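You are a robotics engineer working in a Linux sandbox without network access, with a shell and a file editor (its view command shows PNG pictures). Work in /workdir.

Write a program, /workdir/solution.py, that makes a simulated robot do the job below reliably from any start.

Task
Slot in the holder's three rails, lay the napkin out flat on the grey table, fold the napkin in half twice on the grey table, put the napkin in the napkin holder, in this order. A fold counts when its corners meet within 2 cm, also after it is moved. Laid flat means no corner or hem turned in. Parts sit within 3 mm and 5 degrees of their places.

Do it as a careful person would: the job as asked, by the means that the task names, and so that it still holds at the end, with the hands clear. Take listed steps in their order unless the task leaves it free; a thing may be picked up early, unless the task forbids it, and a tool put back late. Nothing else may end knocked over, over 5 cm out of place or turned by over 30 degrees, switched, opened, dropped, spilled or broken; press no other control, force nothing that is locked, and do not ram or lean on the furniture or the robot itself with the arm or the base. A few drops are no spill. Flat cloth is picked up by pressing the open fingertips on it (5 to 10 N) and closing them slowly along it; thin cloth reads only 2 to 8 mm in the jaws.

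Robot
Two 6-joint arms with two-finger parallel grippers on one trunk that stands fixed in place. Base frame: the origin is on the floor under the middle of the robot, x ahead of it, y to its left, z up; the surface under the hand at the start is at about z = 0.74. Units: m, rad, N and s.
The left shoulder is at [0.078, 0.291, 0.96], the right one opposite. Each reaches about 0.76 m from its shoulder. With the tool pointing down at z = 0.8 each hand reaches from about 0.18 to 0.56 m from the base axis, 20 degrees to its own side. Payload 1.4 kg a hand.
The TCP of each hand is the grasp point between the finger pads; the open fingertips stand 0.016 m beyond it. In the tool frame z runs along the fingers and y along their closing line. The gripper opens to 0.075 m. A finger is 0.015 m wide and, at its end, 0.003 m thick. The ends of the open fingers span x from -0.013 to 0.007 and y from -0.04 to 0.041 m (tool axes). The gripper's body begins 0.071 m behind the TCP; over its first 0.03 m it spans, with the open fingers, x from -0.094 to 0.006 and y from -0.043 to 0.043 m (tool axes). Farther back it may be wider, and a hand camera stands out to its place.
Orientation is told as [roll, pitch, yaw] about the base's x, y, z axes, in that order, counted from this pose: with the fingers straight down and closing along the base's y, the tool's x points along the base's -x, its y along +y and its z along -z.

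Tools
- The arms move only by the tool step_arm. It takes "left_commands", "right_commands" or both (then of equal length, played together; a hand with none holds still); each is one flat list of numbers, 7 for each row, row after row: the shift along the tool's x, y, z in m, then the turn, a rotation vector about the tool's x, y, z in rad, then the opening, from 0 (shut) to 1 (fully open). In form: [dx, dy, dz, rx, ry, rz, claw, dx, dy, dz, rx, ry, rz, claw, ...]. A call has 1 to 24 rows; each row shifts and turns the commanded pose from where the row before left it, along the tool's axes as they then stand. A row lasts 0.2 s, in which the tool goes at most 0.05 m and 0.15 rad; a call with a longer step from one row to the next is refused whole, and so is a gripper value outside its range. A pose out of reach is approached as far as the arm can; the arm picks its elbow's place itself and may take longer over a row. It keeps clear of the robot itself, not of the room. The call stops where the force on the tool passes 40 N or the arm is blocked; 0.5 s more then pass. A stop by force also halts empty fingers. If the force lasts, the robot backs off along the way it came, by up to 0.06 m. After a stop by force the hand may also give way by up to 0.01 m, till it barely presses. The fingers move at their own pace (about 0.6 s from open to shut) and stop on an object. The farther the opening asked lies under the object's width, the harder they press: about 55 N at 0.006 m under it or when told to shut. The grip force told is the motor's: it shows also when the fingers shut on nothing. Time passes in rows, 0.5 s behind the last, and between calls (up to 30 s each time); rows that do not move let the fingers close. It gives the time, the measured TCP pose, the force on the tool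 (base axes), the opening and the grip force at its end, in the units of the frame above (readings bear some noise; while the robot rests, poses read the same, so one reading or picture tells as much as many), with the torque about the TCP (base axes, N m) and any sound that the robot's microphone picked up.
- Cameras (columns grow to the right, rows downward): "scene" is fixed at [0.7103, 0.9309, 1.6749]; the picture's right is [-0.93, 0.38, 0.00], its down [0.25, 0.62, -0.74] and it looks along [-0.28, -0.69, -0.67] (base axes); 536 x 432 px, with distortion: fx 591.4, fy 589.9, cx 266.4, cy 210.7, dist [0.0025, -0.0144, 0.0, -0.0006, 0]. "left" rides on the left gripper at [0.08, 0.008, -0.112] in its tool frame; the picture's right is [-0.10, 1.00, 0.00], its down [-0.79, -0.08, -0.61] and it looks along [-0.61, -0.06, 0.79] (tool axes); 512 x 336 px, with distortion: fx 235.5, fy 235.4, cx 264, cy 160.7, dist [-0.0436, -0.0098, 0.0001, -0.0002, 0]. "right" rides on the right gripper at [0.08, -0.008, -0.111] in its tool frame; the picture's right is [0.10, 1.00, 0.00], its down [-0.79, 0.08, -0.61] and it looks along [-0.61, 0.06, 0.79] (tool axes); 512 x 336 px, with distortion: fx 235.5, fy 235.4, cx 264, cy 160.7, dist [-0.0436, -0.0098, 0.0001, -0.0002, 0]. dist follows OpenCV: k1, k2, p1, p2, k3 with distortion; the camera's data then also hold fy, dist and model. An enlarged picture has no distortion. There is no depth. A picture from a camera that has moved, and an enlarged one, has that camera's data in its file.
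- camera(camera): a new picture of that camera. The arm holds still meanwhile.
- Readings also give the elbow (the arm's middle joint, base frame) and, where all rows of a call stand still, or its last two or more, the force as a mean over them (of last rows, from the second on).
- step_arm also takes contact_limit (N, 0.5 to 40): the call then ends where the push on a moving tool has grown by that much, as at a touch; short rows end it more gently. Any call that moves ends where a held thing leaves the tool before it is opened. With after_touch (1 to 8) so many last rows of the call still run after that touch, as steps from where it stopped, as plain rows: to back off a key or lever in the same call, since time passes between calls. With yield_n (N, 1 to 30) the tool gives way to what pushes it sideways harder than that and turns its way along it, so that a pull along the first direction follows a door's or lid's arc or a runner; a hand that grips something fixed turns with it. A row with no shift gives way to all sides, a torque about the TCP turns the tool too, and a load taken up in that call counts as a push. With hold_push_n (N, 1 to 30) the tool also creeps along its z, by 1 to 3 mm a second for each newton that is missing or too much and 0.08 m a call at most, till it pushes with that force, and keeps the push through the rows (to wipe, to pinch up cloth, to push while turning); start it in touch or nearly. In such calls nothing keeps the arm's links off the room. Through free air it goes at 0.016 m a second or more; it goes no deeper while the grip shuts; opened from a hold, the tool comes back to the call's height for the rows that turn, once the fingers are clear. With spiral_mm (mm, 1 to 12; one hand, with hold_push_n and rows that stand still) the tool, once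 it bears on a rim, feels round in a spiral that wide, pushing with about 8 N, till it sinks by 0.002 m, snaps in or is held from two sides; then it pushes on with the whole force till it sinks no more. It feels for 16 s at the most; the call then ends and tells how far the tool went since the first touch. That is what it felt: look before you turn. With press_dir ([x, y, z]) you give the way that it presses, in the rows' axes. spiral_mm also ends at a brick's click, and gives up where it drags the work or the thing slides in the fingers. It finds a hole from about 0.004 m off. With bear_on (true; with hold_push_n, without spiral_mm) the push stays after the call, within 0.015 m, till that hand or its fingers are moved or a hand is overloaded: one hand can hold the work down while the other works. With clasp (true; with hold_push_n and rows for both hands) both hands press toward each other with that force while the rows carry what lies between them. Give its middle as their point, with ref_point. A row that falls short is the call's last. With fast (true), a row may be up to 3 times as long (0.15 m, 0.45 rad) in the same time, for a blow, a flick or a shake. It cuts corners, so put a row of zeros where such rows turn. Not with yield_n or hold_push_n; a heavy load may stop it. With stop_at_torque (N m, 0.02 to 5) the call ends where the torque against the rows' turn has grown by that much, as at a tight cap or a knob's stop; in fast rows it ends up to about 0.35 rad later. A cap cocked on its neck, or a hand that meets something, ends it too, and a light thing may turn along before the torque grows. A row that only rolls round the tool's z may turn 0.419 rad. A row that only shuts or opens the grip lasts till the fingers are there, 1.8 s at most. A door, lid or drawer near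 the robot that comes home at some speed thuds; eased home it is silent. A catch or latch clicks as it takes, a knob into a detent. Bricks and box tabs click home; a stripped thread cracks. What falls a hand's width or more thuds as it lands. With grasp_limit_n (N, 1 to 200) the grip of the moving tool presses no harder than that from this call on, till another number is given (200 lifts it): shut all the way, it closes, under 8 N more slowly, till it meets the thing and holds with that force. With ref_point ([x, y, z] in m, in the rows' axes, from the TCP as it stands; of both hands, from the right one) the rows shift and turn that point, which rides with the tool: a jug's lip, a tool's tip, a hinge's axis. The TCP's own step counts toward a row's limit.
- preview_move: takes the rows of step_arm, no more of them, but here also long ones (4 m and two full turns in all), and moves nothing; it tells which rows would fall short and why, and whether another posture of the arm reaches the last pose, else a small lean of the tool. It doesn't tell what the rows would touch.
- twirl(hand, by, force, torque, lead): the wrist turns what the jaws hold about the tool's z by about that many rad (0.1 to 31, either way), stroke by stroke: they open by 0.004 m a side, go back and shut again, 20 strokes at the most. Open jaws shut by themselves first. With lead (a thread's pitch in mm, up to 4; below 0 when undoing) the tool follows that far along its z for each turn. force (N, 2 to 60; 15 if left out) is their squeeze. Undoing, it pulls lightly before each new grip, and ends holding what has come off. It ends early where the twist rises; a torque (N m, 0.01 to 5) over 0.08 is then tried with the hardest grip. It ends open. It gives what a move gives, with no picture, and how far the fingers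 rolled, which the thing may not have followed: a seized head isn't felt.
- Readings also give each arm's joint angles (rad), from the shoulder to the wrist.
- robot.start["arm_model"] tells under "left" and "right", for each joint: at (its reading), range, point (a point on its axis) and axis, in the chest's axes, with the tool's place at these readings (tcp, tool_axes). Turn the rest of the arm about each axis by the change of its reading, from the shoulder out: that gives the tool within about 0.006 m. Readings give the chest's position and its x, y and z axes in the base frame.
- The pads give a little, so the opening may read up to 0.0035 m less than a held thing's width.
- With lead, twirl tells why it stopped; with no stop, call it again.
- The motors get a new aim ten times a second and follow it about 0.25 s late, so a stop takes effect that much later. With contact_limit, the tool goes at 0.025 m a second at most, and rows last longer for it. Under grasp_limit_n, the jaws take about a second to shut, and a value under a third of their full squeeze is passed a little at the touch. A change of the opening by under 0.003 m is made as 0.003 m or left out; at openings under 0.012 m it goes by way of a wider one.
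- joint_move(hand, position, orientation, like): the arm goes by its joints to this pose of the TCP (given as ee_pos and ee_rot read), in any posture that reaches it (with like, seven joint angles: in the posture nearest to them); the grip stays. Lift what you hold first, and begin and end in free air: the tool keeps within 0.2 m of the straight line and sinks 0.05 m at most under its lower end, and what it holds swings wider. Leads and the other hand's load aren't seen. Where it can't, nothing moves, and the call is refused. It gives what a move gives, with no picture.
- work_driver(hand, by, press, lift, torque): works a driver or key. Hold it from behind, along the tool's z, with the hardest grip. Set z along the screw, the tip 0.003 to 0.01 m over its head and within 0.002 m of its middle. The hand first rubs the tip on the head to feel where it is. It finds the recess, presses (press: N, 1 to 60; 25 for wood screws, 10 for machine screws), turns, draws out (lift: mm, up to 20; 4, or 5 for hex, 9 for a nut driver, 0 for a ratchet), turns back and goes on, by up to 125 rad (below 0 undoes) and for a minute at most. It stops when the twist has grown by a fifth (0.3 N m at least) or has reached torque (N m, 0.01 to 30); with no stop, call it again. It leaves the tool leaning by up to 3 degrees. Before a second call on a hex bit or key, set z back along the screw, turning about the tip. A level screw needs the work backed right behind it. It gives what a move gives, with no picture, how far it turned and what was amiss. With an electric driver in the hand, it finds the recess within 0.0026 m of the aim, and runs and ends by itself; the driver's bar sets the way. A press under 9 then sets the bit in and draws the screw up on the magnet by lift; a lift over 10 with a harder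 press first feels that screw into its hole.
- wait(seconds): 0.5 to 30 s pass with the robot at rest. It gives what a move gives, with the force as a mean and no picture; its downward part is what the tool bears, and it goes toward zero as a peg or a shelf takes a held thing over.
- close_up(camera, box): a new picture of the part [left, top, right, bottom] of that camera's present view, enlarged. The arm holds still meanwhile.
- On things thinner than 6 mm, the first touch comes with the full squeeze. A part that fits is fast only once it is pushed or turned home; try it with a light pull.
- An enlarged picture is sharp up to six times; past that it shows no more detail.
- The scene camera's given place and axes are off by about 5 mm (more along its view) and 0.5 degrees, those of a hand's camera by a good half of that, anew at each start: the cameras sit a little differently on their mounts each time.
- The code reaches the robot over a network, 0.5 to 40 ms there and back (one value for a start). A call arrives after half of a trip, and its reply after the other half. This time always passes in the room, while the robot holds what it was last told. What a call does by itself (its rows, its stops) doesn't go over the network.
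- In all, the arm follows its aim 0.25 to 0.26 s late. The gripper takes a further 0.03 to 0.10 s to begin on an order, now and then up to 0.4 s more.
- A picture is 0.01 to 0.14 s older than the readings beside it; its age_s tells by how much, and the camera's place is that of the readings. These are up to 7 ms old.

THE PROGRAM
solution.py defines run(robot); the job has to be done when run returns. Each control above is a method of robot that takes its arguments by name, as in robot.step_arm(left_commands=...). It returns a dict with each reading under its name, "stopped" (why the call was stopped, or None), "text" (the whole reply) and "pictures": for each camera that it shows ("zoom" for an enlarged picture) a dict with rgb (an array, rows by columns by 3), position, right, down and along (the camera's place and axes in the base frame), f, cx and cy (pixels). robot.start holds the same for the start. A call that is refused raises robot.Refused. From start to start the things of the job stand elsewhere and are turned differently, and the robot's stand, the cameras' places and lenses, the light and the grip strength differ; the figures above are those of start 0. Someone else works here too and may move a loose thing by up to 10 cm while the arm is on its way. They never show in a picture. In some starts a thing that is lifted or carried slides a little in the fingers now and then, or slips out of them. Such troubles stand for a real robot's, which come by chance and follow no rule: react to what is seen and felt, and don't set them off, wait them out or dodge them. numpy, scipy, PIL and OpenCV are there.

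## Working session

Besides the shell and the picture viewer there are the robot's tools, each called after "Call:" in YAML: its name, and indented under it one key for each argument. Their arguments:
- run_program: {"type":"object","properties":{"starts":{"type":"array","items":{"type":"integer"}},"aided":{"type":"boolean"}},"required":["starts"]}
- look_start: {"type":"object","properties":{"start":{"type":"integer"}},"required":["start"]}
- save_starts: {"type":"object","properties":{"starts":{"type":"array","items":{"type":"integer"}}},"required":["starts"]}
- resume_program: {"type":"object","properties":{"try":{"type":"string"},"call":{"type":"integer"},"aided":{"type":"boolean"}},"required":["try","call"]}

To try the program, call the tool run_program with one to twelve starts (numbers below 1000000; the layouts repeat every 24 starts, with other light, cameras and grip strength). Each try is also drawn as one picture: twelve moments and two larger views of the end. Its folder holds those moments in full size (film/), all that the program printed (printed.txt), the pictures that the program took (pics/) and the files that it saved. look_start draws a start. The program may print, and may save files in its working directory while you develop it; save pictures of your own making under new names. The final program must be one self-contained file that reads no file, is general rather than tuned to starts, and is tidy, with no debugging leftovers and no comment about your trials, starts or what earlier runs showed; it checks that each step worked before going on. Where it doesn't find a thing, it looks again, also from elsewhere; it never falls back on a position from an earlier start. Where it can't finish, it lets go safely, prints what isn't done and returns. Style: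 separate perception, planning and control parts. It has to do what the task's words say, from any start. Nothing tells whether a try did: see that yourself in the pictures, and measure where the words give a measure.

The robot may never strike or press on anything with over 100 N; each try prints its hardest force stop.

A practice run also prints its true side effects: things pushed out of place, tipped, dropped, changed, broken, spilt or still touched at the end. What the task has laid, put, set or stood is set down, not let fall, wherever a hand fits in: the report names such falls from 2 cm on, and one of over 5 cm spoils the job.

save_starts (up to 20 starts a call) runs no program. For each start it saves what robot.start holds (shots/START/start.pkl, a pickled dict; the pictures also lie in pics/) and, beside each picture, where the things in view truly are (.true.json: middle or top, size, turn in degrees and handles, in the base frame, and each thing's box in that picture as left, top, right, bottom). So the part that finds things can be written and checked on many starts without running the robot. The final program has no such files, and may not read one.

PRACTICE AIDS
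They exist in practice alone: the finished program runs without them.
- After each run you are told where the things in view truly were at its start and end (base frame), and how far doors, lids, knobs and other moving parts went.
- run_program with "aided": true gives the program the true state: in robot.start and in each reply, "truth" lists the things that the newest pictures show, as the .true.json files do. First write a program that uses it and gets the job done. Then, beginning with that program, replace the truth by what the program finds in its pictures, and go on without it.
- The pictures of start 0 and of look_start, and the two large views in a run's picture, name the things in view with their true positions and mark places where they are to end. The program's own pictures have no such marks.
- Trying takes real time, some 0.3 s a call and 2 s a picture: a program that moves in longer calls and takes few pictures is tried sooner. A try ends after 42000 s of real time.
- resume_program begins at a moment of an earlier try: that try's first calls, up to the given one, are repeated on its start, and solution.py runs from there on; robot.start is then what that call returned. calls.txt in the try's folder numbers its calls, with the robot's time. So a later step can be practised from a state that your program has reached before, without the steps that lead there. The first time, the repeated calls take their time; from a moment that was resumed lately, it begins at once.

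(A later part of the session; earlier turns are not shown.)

View /workdir/view/a.png

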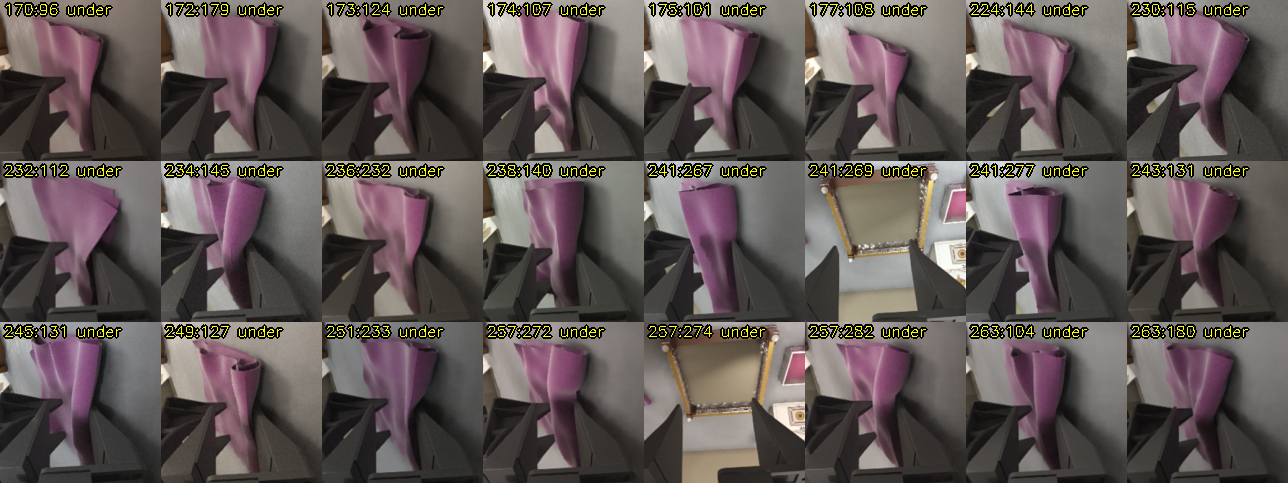

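```bash
cd /workdir && cp -r parts parts_123 2>/dev/null; ls parts; wc -l parts/*; cat parts/p78*
```

```text
base0.py
dev.py
p00_head.py
p05_dev.py
p10_geometry.py
p20_view.py
p22_holder.py
p24_calibration.py
p26_rails.py
p30_napkin.py
p32_sheet.py
p34_hems.py
p40_kin.py
p42_poses.py
p44_grips.py
p45_folds.py
p46_slots.py
p60_control.py
p70_job.py
p72_cloth.py
p74_spread.py
p76_rails.py
p78_fold.py
p90_run.py
    18 parts/base0.py
    93 parts/dev.py
    37 parts/p00_head.py
    66 parts/p05_dev.py
    95 parts/p10_geometry.py
   192 parts/p20_view.py
   103 parts/p22_holder.py
    93 parts/p24_calibration.py
   116 parts/p26_rails.py
   114 parts/p30_napkin.py
    83 parts/p32_sheet.py
    68 parts/p34_hems.py
   108 parts/p40_kin.py
   132 parts/p42_poses.py
   294 parts/p44_grips.py
   129 parts/p45_folds.py
   103 parts/p46_slots.py
   246 parts/p60_control.py
   214 parts/p70_job.py
   158 parts/p72_cloth.py
   281 parts/p74_spread.py
   244 parts/p76_rails.py
   331 parts/p78_fold.py
    46 parts/p90_run.py
  3364 total


class Folder:
    """Folds the napkin in half twice, and puts it in the holder. Each step gives the sheet that it leaves, or None."""

    RIDGE_OPENING, INSET, MEND_FROM = 0.045, 0.018, 0.02
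    ALLOWANCE = {"left": 0.0, "right": 0.002}

    def __init__(self, bench):
        self.bench, self.rig, self.hands = bench, bench.rig, ClothHands(bench)
        self.crease, self.holds, self.open_corners = None, {}, []
        self.tilts = {self.rig.left: 0.002, self.rig.right: -0.02}

    def find_corner(self, arm, sheet, corner, hover, z=TABLE_Z + 0.001):
        """The frame of one of the sheet's corners, as the camera sees it from close by. None if it is not there."""
        self.bench.travel({arm: hover}, JAW_TRAVEL)
        DEV['tag'] = 'corner'  #DEV
        points = sheet.outline_in(Sight(self.rig.look(arm.name), z))
        points = points[np.linalg.norm(points - sheet.at(*corner), axis=1) < 0.1]
        seen = sheet.fitted(points, 1e-4) if len(points) > 70 else None
        if seen: log('  corner', arm.name, corner, len(points), ((seen.at(*corner) - sheet.at(*corner)) @ sheet.frame.R * 1000).round(1), round(seen.frame.yaw - sheet.frame.yaw, 3))  #DEV
        if seen is None or np.linalg.norm((points - seen.at(*corner))[:, :2], axis=1).min() > 0.015:
            return None
        return Pose(seen.at(*corner), seen.frame.R)

    def bring_to(self, sheet, place):
        """Slides the quarter to a place. Where that rolls its last crease under, it draws it back a little.

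        The cloth may turn less than the hand, and its four sides look alike: it is taken to have turned by about two thirds."""
        expected, unrolled = sheet.frame, False
        for _ in range(8):
            sheet = self.bench.see_sheet(expected, QUARTERED)
            if sheet is None or sheet.half.max() > 1.25 * QUARTERED[0]:
                return None
            self.open_corners, turn = [sheet.at(1, -1)], wrap(place.yaw - sheet.frame.yaw)
            if sheet.half[0] < QUARTERED[0] - 0.009 and not unrolled:
                step, place, unrolled = sheet.frame @ Pose(0.06 * AHEAD), place @ Pose(0.02 * AHEAD), True
            elif norm(sheet.frame.p - place.p) > 0.035 or abs(turn) > 0.15:
                step = flat_pose(place.p, sheet.frame.yaw + np.clip(1.2 * turn, -1.3, 1.3))
            else:
                return Sheet(sheet.frame, QUARTERED)
            spots = [sheet.at(-0.25, 0.25), sheet.frame.p] + [sheet.at(u, v) for u in (-0.4, 0.4) for v in (-0.4, 0.4)]
            if not self.hands.slide(spots, step @ sheet.frame.inverse()):
                return None
            expected = Pose(step.p, sheet.frame.toward(step, 0.65).R)
        return None

    def find_middle(self, arm, sheet, pose):
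        """Where the middle line ends on this arm's side: it looks at both corners, with the hand standing as in pose.

        The sheet's x runs across the middle line. Gives None if it sees neither corner."""
        side = np.sign((sheet.frame.inverse() @ pose.p)[1])
        seen = self.bench.look_over(arm, sheet, tool_yaw(pose), TABLE_Z + 0.002)
        if seen is None:
            return None
        for run in (0.13, 0.1, 0.07, 0.04, 0.0):
            raised = carry_pose(pose @ FINGERTIP + (0.1 - 0.3 * run) * UP, tool_yaw(pose), np.clip(pose.R[:, 2] @ direction(tool_yaw(pose)), -0.3, 0.3))
            hovers = {end: arm.chain.solve(raised.shifted(end * run * sheet.frame.R[:, 0]))[0] for end in (-1, 1)}
            if all(arm.chain.off_stand(q) > 0.035 for q in hovers.values()):
                break
        corners = {end: self.find_corner(arm, seen, (end, side), arm.chain.forward(q)) for end, q in hovers.items()}
        found = [corner.p - end * HALF_SIDE * seen.frame.R[:, 0] for end, corner in corners.items() if corner is not None]
        return np.mean(found, axis=0) if found else None

    def lay(self, crease):
        """Lifts the pinched line and draws it down to its place. The right hand lets go of it. Tells whether the left one keeps it."""
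        rig, right = self.rig, self.rig.right
        paths = [crease.path(arm) for arm in self.bench.arms]
        for speed, *parts in zip((0.02, 0.015), *paths):
            rig.move(*[dict(zip(self.bench.arms, map(Way, poses))) for poses in zip(*parts)], speed=speed)
            if len(self.hands.holding()) < 2:
                return False
        rig.settle(self.bench.arms, 0.003)
        zoom(rig, 'z-laid', crease.end @ [0.08, 0, 0]); log('  widths', [a.width for a in self.bench.arms])  #DEV
        rig.move({right: Way(opening=0.018)}, *[{right: Way(crease.station(right, *where))} for where in
                                                ((-0.007, 0.012), (-0.025, 0.02, 0.2), (-0.02, 0.08, 0.1))], speed=0.012)
        return bool(self.hands.holding())

    def ridge_pose(self, arm, sheet):
        """The pinch at this arm's end of the middle line, or None. It allows for the outer layer's longer way round the second fold."""
        bench, inset = self.bench, -self.INSET * arm.side * sheet.frame.R[:, 1]
        outside = pinch_pose(arm, sheet.at(0, arm.side) + inset, heading(inset), 0.0, bench.holder)[0]
        bench.rest([] if self.hands.holding() else [self.rig.other(arm)])
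        middle = None if outside is None else self.find_middle(arm, sheet, outside)
        if middle is None:
            return None
        return pinch_pose(arm, middle + inset + self.ALLOWANCE[arm.name] * sheet.frame.R[:, 0], sheet.frame.yaw - np.pi / 2, 0.0, bench.holder, 0.25 - 0.05 * arm.side)[0]

    def pinch_ridge(self, sheet):
        """Pinches up both ends of the middle line. Tells whether both hands hold it in a single pleat."""
        for _ in range(3):
            poses = {arm: self.ridge_pose(arm, sheet) for arm in self.bench.arms if arm not in self.hands.holding()}
            log('FOLD', {a.name: p and (p @ FINGERTIP).round(3).tolist() + [round(tool_yaw(p), 2), round(float(np.arccos(-p.R[2, 2])), 2), round(self.tilts[a], 3)] for a, p in poses.items()})  #DEV
            if None in poses.values():
                break
            self.bench.travel({arm: hovering(pose) for arm, pose in poses.items()}, self.RIDGE_OPENING)
            for arm in self.hands.pinch({arm: tilted(pose, self.tilts[arm]) for arm, pose in poses.items()}, self.RIDGE_OPENING, within=0.0025):
                self.tilts[arm] += np.clip(4 * self.hands.drifts.get(arm, 0.0), -0.015, 0.015)
            for arm in [arm for arm in self.hands.holding() if arm.width > 0.004]:
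                self.hands.unpinch([arm], self.RIDGE_OPENING)
            if len(self.hands.holding()) == 2:
                return True
        for arm in self.hands.holding():
            self.hands.unpinch([arm], self.RIDGE_OPENING)
        return False

    def halve(self, sheet):
        """Pinches up the middle line, lifts that, and lays both halves down behind it."""
        self.open_corners = []
        if not self.pinch_ridge(sheet):
            return None
        zoom(self.rig, 'z-pinched', sheet.frame.p)  #DEV
        place = half_place(self.bench.holder)
        self.crease = CreasePoses(*self.bench.arms, place)
        return Sheet(place, HALVED) if self.lay(self.crease) else None

    def hand_over(self, sheet, crease):
        """The left hand lays its end of the crease on a finger of the right one, which runs up to that end and takes it.

        Gives the frame of the sheet's near open corner as each arm has it, or None."""
        rig, (left, right) = self.rig, self.bench.arms
        own = Pose(sheet.at(-1, 1), sheet.frame.R)

        def under(x, back=0.0, z=0.008, opening=0.04):
            return own @ HemPoses.holding([x, HemPoses.HOLD[1] - back, z], 0.0, opening).turned(3 * (x - 0.035) * UP, [x, HemPoses.HOLD[1], z])

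        rig.go(left, crease.station(left, 0.002, 0.035, -0.4), speed=0.012, settle=0.004)
        self.bench.travel({right: under(0.085, 0.06, 0.05)}, 0.04)
        DEV['tag'] = 'before'; rig.look('right'); hem_shot(rig, {left: own}, 'before')  #DEV
        rig.go(right, under(0.08, 0.04), speed=0.02, settle=0.003)
        rig.go(right, under(0.08), speed=0.012, free=False)
        rig.move({left: Way(crease.station(left, 0.0, 0.028, -0.3))}, {left: Way(opening=0.018)},
                 *[{left: Way(crease.station(left, *where, -0.4).shifted(-out * own.R[:, 0]))} for out, *where in
                   ((0.0, -0.004, 0.028), (0.0, -0.018, 0.034), (0.03, -0.015, 0.08), (0.03, 0.06, 0.09))], speed=0.012, free=False)
        rig.go(right, under(HemPoses.HOLD[0]), speed=0.012, free=False, settle=0.004)
        DEV['tag'] = 'trace'  #DEV
        end = outer_corner(rig.look("right"), own @ Pose(-HALF_SIDE * LEFT), -1, 0.018, 0.06)
        end = -0.012 if end is None else np.clip(end[0], -0.03, 0.01)
        log('  depth right', end)  #DEV
        x = HemPoses.HOLD[0] + min(end, 0.0)
        rig.move({right: Way(under(x))}, {right: Way(under(x, opening=0.0), 0.0)}, {right: Way()}, speed=0.009, free=False)
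        self.holds[right] = np.array([x - end, 0.03, 0.0])
        corner = self.find_corner(left, sheet, (-1, 1), own @ carry_pose([0.02, -0.03, 0.08], -0.9), TABLE_Z + 0.002)
        if corner is None or not self.hands.holding():
            return None
        return {left: self.feel_table(Pose(at_height(corner.p, TABLE_Z), own.R)), right: own @ Pose(end * AHEAD)}

    def feel_table(self, frame):
        """This frame of the open corner, at the height at which the left hand's lower finger meets the table before it."""
        arm = self.rig.left
        high, low, down = (frame @ HemPoses.tracing([-0.03, -0.05, z], 0.25) for z in (0.06, 0.015, 0.0))
        self.rig.move({arm: Way(high, JAW_TRAVEL)}, {arm: Way(low)}, speed=0.02, settle=0.003)
        self.hands.touch_down({arm: down})
        height = (arm.pose @ down.inverse() @ frame @ [-0.03, -0.05, 0.0])[2] - TABLE_Z
        log('  FELT', round(height * 1000, 1))  #DEV
        self.rig.go(arm, low, speed=0.02)
        return frame.shifted(np.clip(height, -0.01, 0.012) * UP)

    def take_hem(self, frames):
        """Lifts the end of the crease, and takes the hem's corner with the left hand. Tells whether both hands hold."""
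        rig, (left, right), grip = self.rig, self.bench.arms, HemPoses.GRIP

        def tracing(tip, roll=0.0, opening=JAW_TRAVEL):
            return {left: Way(frames[left] @ HemPoses.tracing(tip, roll, opening), opening)}

        def lifting(height, raised):
            return {right: Way(frames[right] @ HemPoses.holding([self.holds[right][0], HemPoses.HOLD[1] + 0.004, height], raised))}

        rig.move(tracing([-0.025, -0.05, 0.06], 0.3) | lifting(0.05, 1.0), tracing([-0.022, -0.118, 0.03], 0.4),
                 tracing([-0.02, -0.122, 0.014], 0.4), speed=0.02, settle=0.003)
        hem_shot(rig, frames, 'ready'); rig.look('left')  #DEV
        rig.move(tracing([0.03, -0.122, 0.012], 0.35), tracing([0.032, -0.085, 0.013], 0.2), tracing(grip) | lifting(0.03, 0.6), speed=0.012, free=False)
        hem_shot(rig, frames, 'at')  #DEV
        seen = outer_corner(rig.look("left"), frames[left], 1, 0.022, 0.03)
        log('  held', None if seen is None else (seen[:2] * 1000).round())  #DEV
        self.holds[left] = at_height(grip if seen is None else grip - 0.4 * (seen + seen[1] * AHEAD), 0.0)
        rig.move(tracing(grip + 0.003 * UP, 0.0, 0.0), {left: Way()}, speed=0.009, free=False)
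        hem_shot(rig, frames, 'aside')  #DEV
        return len(self.hands.holding()) == 2

    def follow(self, turn, stations, speed):
        """Takes the held hem through these stations. Tells whether both hands keep it."""
        self.rig.move(*[{arm: Way(turn.pose(arm, *station)) for arm in self.bench.arms} for station in stations], speed=speed, free=False)
        hem_shot(self.rig, turn.corners, f'at{stations[-1][1]}')  #DEV
        return len(self.hands.holding()) == 2

    def hang(self, turn):
        """Lifts the sheet by the held hem, and levels that till the sheet hangs straight. Tells whether both hands keep it."""
        right, stations = self.rig.right, HemTurn.RISE
        for _ in range(4):
            if not self.follow(turn, stations, 0.02):
                return False
            self.rig.settle(self.bench.arms, 0.003)
            low = outer_corner(self.rig.look("right"), turn.corners[right] @ Pose(-0.09 * AHEAD), -1, 0.03, 0.1)
            log('  hang', low, turn.slope)  #DEV
            if low is None or abs(low[1]) < 0.012:
                break
            turn.slope, stations = turn.slope - 0.55 * low[1], stations[-1:]
        return True

    def turn_hem(self, turn):
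        """Hangs the sheet up, lays its free half down, and brings the held half back over that. Tells whether both hands keep it.

        Each hand aims at the corner that it sees under its own."""
        if not self.hang(turn):
            return False
        for speed, stations, reach in HemTurn.DOWN:
            if not self.follow(turn, stations, speed):
                return False
            turn.aim({arm: outer_corner(self.rig.look(arm.name), turn.corners[arm], arm.side, 0.002, reach, slants)
                      for arm, slants in zip(self.bench.arms, ((0.35, 2.8), (0.8,)))})
        return True

    def release(self, turn, arm):
        """Opens a hand on the landed hem, and draws it out sideways."""
        self.rig.go(arm, turn.leaving(arm, 0.0, JAW_TRAVEL), JAW_TRAVEL, speed=0.009, free=False)
        self.rig.go(arm, turn.leaving(arm, 0.06, 0.04), 0.04, speed=0.012, free=False)
        self.hands.withdraw([arm])

    def see_corners(self, frame):
        """Where in this frame, at the quarter's open corner, the layers' corners lie, the top one first. None if they don't show."""
        arm = self.rig.left
        self.bench.travel({arm: view_pose(arm, frame @ [0.033, -0.033, 0.0], -1.0, 0.3, 0.3) or arm.goal}, JAW_TRAVEL)
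        DEV['tag'] = 'w-mend'  #DEV
        view = self.rig.look(arm.name)
        outer = outer_corner(view, frame, 1, 0.003, 0.06)
        if outer is None:
            return None
        corner = flat_pose(outer, 0.75 * np.pi)
        DEV['tag'] = 's-mend'  #DEV
        corners = layer_corners(self.rig.zoom(frame @ corner @ [-0.014, 0.0, 0.0], 0.05, arm.name, view), frame @ corner)
        return None if corners is None else corner @ corners

    def land(self, turn):
        """Lays the held hem on the lower one. The left hand lets go of it, and gives the layers' corners as it then sees them."""
        left = self.rig.left
        self.follow(turn, [HemTurn.LANDED], 0.012)
        self.rig.settle(self.bench.arms, 0.003)
        hem_shot(self.rig, turn.corners, 'land')  #DEV
        self.release(turn, left)
        hem_shot(self.rig, turn.corners, 'left')  #DEV
        self.open_corners = [turn.corners[left].p]
        corners = self.see_corners(turn.corners[left])
        if corners is not None: log('MEND', round(widest_gap(corners) * 1000), (top_shift(corners)[:2] * 1000).round(), (corners[:, :2] * 1000).round().tolist())  #DEV
        return corners

    def quarter(self, sheet):
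        """Brings the near end of the halved napkin onto the far one. The quarter's x points from its last crease to its hems.

        The right hand keeps hold while the left one looks at the corners. Where the top one is off, that takes it again and shifts it."""
        frames = self.hand_over(sheet, self.crease)
        self.open_corners = [sheet.at(-1, 1), sheet.at(1, 1)]
        if frames is None or not any(self.take_hem(frames) for _ in range(2)):
            return None
        turn = HemTurn(frames, self.holds)
        if not self.turn_hem(turn):
            return None
        corners, before = self.land(turn), 0.05
        while corners is not None and self.MEND_FROM < widest_gap(corners) < before - 0.004 and norm(top_shift(corners)) > 0.007:
            if not self.take_hem(turn.frames):
                return None
            turn.shift(top_shift(corners))
            corners, before = self.land(turn), widest_gap(corners)
        self.release(turn, self.rig.right)
        self.bench.rest([self.rig.right])
        return Sheet(turn.place, QUARTERED) if corners is None or widest_gap(corners) < 1.1 * CORNERS_NEAR else None

    def scoop(self, crease):
        """Takes a crease, whose x points into the cloth, by its faces with the left hand. Tells whether that holds it.

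        One finger rests on the table like a dustpan, and the right hand slides the napkin up it. That rolls the crease over,
        so the finger runs along under it before the jaws shut."""
        rig, (left, right), inward, press = self.rig, self.bench.arms, crease.R[:, 0], -6.0 * UP

        def pan(y, z, opening=0.04, x=-0.011):
            return crease @ scoop_pose([x, y, z], 0.0, np.pi, opening)

        end = pinch_pose(right, crease @ [0.04, 0.02, 0.0], crease.yaw + np.pi, 1.1, self.bench.holder, 0.4)[0]
        if end is None:
            return False
        begin = end.shifted(0.04 * inward)
        self.bench.travel({left: pan(0.04, 0.07, x=-0.025), right: hovering(begin)}, 0.04)
        rig.move({left: Way(pan(0.04, 0.012)), right: Way(begin.shifted(0.015 * UP), 0.06)}, speed=0.025, settle=0.003)
        self.hands.rock(self.hands.touch_down({right: begin}))
        rig.go(left, pan(0.04, -0.004), push=-4.0 * UP, speed=0.006, free=False)
        rig.go(right, right.goal.shifted(-0.05 * inward), push=press, speed=0.008, free=False)
        rig.move({left: Way(pan(0.04, 0.01)), right: Way(right.pose, push=press)}, {left: Way(pan(-0.025, 0.01))}, speed=0.009, free=False)
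        DEV['tag'] = 'under'; rig.look("left"); hem_shot(rig, {left: crease}, 'under')  #DEV
        rig.move({left: Way(pan(0.0, 0.01))}, {left: Way(pan(0.0, 0.012, 0.0), 0.0)}, {left: Way()}, speed=0.009, free=False)
        log('  scooped', left.width)  #DEV
        self.hands.withdraw([right] if self.hands.holding() else [left, right])
        return bool(self.hands.holding())

    def tow_in(self, arm):
        """Draws the held crease over the right rail, and lays it down before the left one."""
        inside = self.bench.holder @ flat_pose([0.0, 0.0, BASE_TOP], -np.pi / 2)

        def station(x, z, lean, opening=0.0):
            return {arm: Way(inside @ scoop_pose([x, -0.009, z], 0.0, np.pi, opening, lean), opening)}

        self.rig.move(station(0.2, 0.066, 0.85), speed=0.015); zoom(self.rig, 'z-tow', inside @ [.25, 0, 0])  #DEV
        self.rig.move(station(0.2, 0.066, 0.85), station(0.11, 0.066, 0.7), station(0.05, 0.06, 0.6), station(-0.04, 0.028, 0.6),
                      station(-0.052, 0.014, 0.55), speed=0.015, settle=0.003)
        zoom(self.rig, 'z-laid', inside.p)  #DEV
        self.rig.move(station(-0.068, 0.014, 0.3, 0.03), station(-0.085, 0.028, 0.1, 0.04), station(-0.085, 0.08, 0.1, 0.04), speed=0.012, free=False)

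    def check_inside(self, arm):
        """The quarter, if it lies neatly between the rails; else None."""
        self.bench.look_at_holder(arm)
        inside = self.bench.holder @ flat_pose([0.0, 0.0, BASE_TOP], -np.pi / 2)
        sheet = self.bench.check_quarter(arm, inside, 0.3, CORNERS_MEET) or self.bench.check_quarter(arm, inside, 0.0, CORNERS_MEET)
        zoom(self.rig, 'z-inside', inside.p, .15)  #DEV
        return sheet if sheet is not None and np.abs(inside.inverse() @ sheet.frame.p)[:2].max() < 0.035 else None

    def put_in_holder(self, sheet):
        """Turns the quarter's last crease to the holder and, if its corners lie near each other, scoops it up and draws it in."""
        bench, (left, right) = self.bench, self.bench.arms
        for _ in range(4):
            bench.look_at_holder(left)
            beside = flat_pose(bench.holder @ [-0.015, -0.35, 0.0], bench.holder.yaw - 1.5)
            sheet = self.bring_to(sheet, beside)
            sheet = sheet and bench.check_quarter(right, sheet.frame, 0.8, CORNERS_NEAR)
            if sheet is None:
                return None
            if 'noput' in DEV: return sheet  #DEV
            bench.rest([right])
            seen = bench.look_over(left, sheet, -0.7, TABLE_Z + 0.008)
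            if seen is not None and self.scoop(flat_pose(seen.at(-1, 0), seen.frame.yaw)):
                self.tow_in(left)
                return self.check_inside(left)
        return None
```

```bash
cd /workdir && cat parts/p34* parts/p90* parts/p00*
```

```text
def outer_corner(view, frame, side, height, reach, slants=(0.8,)):
    """Where in this frame the cloth's corner lies that points to -x and to this side along y. None if none shows within reach.

    It is the mean of the outermost points in the directions with these slants, which lies between the corners of two layers."""
    rows, columns = np.nonzero(ndimage.binary_opening(view.purple > 0.14, np.ones((3, 3))))
    pixels = np.c_[columns, rows]
    points = view.on_level(pixels, frame.p[2] + height)
    local = frame.inverse() @ points

    def outermost(among, slant):
        return among[np.argsort(local[among, 0] - slant * side * local[among, 1])[:5]]

    near = np.flatnonzero((np.abs(local[:, :2]) < reach + 0.04).all(axis=1) & ((points - view.pose.p) @ view.pose.R[:, 2] > 0))
    tip = outermost(near, 0.8)
    if len(near) < 300 or not view.shows(pixels[tip], 3).all() or np.abs(local[tip, :2]).max() > reach:
        return None
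    near = near[np.linalg.norm(local[near] - local[tip].mean(axis=0), axis=1) < 0.03]
    return at_height(np.mean([local[outermost(near, slant)] for slant in slants], axis=(0, 1)), 0.0)


def layer_corners(view, frame):
    """Where in this frame, whose x points out of a folded napkin's corner, the corners of its layers show. None if they don't.

    The top layer's comes first: it ends where a wedge no longer fits between the edges' shadows. The others are tips of the outline."""
    chart = Chart((-0.075, -0.055), (0.035, 0.055), 0.00025)
    pixels = view.project(frame @ chart.points(0.001))
    shown = view.shows(pixels, 4)
    parts = ndimage.label(ndimage.binary_opening(view.sample(view.purple, pixels) > 0.14, np.ones((5, 5))))[0]
    cloth = ndimage.binary_fill_holes(parts == 1 + np.bincount(parts.ravel(), minlength=2)[1:].argmax())
    inner = ndimage.binary_erosion(cloth & shown, iterations=6)
    if inner.sum() < 5000:
        return None
    shade = np.log(view.rgb.sum(axis=2, dtype=np.float32) + 10)
    steep = view.sample(ndimage.gaussian_gradient_magnitude(shade - cv2.GaussianBlur(shade, (0, 0), 4.0), 1.5), pixels)
    edges = np.clip(steep / np.median(steep[inner]) - 3.0, 0, 1)
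    wedge = cv2.fillConvexPoly(np.zeros((141, 61), np.float32), np.array([[30, 140], [0, 70], [0, 0], [60, 0], [60, 70]]), 1.0)
    clear = np.argwhere(inner & (cv2.filter2D(np.maximum(edges, ~cloth) * shown, -1, wedge, anchor=(30, 140)) < 25))
    reach = (cloth * np.arange(len(cloth))[:, None]).max(axis=0)
    tips = [(reach[column], column) for column in signal.find_peaks(reach, prominence=4)[0] if shown[reach[column], column]]
    DEBUG['stack'] = (edges * cloth, cloth, clear, tips)  #DEV
    if len(clear) == 0 or not tips:
        return None
    top = view.on_level(pixels[tuple(clear[-1])], frame.p[2] + 0.006)
    return np.vstack([frame.inverse() @ top, chart.point(tips, 0.001)])


def widest_gap(corners):
    return np.linalg.norm(corners[:, None] - corners, axis=-1).max()


def top_shift(corners, spare=0.007):
    """The shift that brings the first of these corners within so much of the farthest one."""
    way = at_height(max(corners - corners[0], key=norm), 0.0)
    return unit(way) * max(0.0, norm(way) - spare)


def corner_gap(view, frame):
    """How far apart the layers' corners lie at this frame; inf if they don't show.

    Seen aslant, the hems' mirror images make tips of their own, so those well behind the top corner are left out."""
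    corners, eye = layer_corners(view, frame), frame.inverse() @ view.pose.p
    if corners is None:
        return np.inf
    if norm(eye[:2]) > 0.5 * eye[2]:
        corners = corners[corners[:, 0] > corners[0, 0] - 0.008]
    return widest_gap(corners)


# =============================================================================
# The job: from start to end
# =============================================================================

def stow_napkin(bench):
    """Lays the napkin flat, folds it twice and puts it in the holder. Starts over, while there is time, where a step goes wrong."""
    spreader, folder, misses = Spreader(bench), Folder(bench), 0
    while True:
        sheet = folder.halve(spreader.lay_flat(folder.open_corners, anew=misses == 2))
        misses = 0 if sheet else misses % 2 + 1
        log('FOLD1', bool(sheet)); sheet and checkpoint(bench, f'half_{DEV["calls"]}')  #DEV
        sheet = sheet and folder.quarter(sheet)
        if not misses: log('FOLD2', bool(sheet)); checkpoint(bench, f'quarter_{DEV["calls"]}', frame=sheet and (sheet.frame.p, sheet.frame.R))  #DEV
        if sheet and folder.put_in_holder(sheet):
            return
        if sheet: log('PUT False')  #DEV
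        folder.hands.put_down()


def stand_clear(bench):
    """Lowers what a hand still holds to the table, lets go of it, and takes both hands out of the way."""
    ClothHands(bench).put_down()
    bench.rest(bench.arms)


def run(robot):
    robot = Counted(robot); DEV['limit'] = 4500; DEV['truth'] = robot.start.get('truth')  #DEV
    bench = Bench(robot)
    try:
        bench.find_holder()
        fitter = RailFitter(bench)
        fitter.fit_all()
        checkpoint(bench, 'rails')  #DEV
        stow_napkin(bench)
        if fitter.inspect(needed=1):
            raise Halt("a rail no longer shows in its slot")
        log('DONE')  #DEV
    except KeyboardInterrupt: return log('watchdog')  #DEV
    except (Halt, robot.Refused) as trouble:
        log('HALT', trouble)  #DEV
        print(f"Not done: {trouble}.")
    else:
        print("Done: the rails are slotted in and the folded napkin lies in the holder.")
    stand_clear(bench)
"""Builds the napkin holder, spreads the napkin, folds it twice and puts it in the holder."""

import copy
import itertools

import cv2
import numpy as np
from scipy import ndimage, signal
from scipy.spatial.transform import Rotation

HANDS = ("left", "right")
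PATIENCE = 5000.0
TABLE_Z, TABLE_BEFORE = 0.74, 0.29
NEAREST_X = 0.21
STAND_FRONT, STAND_Z, STAND_HALF = 0.16, 0.82, 0.03

# The holder, measured from the middle of its underside.
BASE_HALF, BASE_TOP = 0.127, 0.008
MIRROR_HALF = 0.104
POST_AT, POST_HALF, POST_TOP = 0.115, 0.010, 0.038
CHEEK_TOP = 0.0275
PEARL_Z, PEARL_RADIUS = 0.0445, 0.007
PEARLS = np.array([[x, y, PEARL_Z] for x in (-POST_AT, POST_AT) for y in (-POST_AT, POST_AT)])

RAIL_LENGTH, RAIL_WIDTH, RAIL_HEIGHT = 0.208, 0.012, 0.024
RAIL_HALF = np.array([RAIL_LENGTH, RAIL_WIDTH, RAIL_HEIGHT]) / 2
LYING_HALF = RAIL_HALF[[0, 2, 1]]
DEBUG = {}  #DEV

JAW_TRAVEL = 0.075
FINGERTIP = np.array([-0.003, 0.0, 0.016])
FINGER_SHAPE = ((0.005, 0, 0.016), (0.005, 0.003, 0.016), (-0.010, 0, 0.016), (0.015, 0.016, -0.05),
                (0.017, 0.019, -0.069), (-0.05, 0, -0.069), (0.0, 0.019, -0.075))

NAPKIN_SIDE = 0.33
CORNERS_MEET, CORNERS_NEAR = 0.018, 0.024
SPREAD, HALVED, QUARTERED = (NAPKIN_SIDE / np.array(parts) for parts in ((2, 2), (2, 4), (4, 4)))
```

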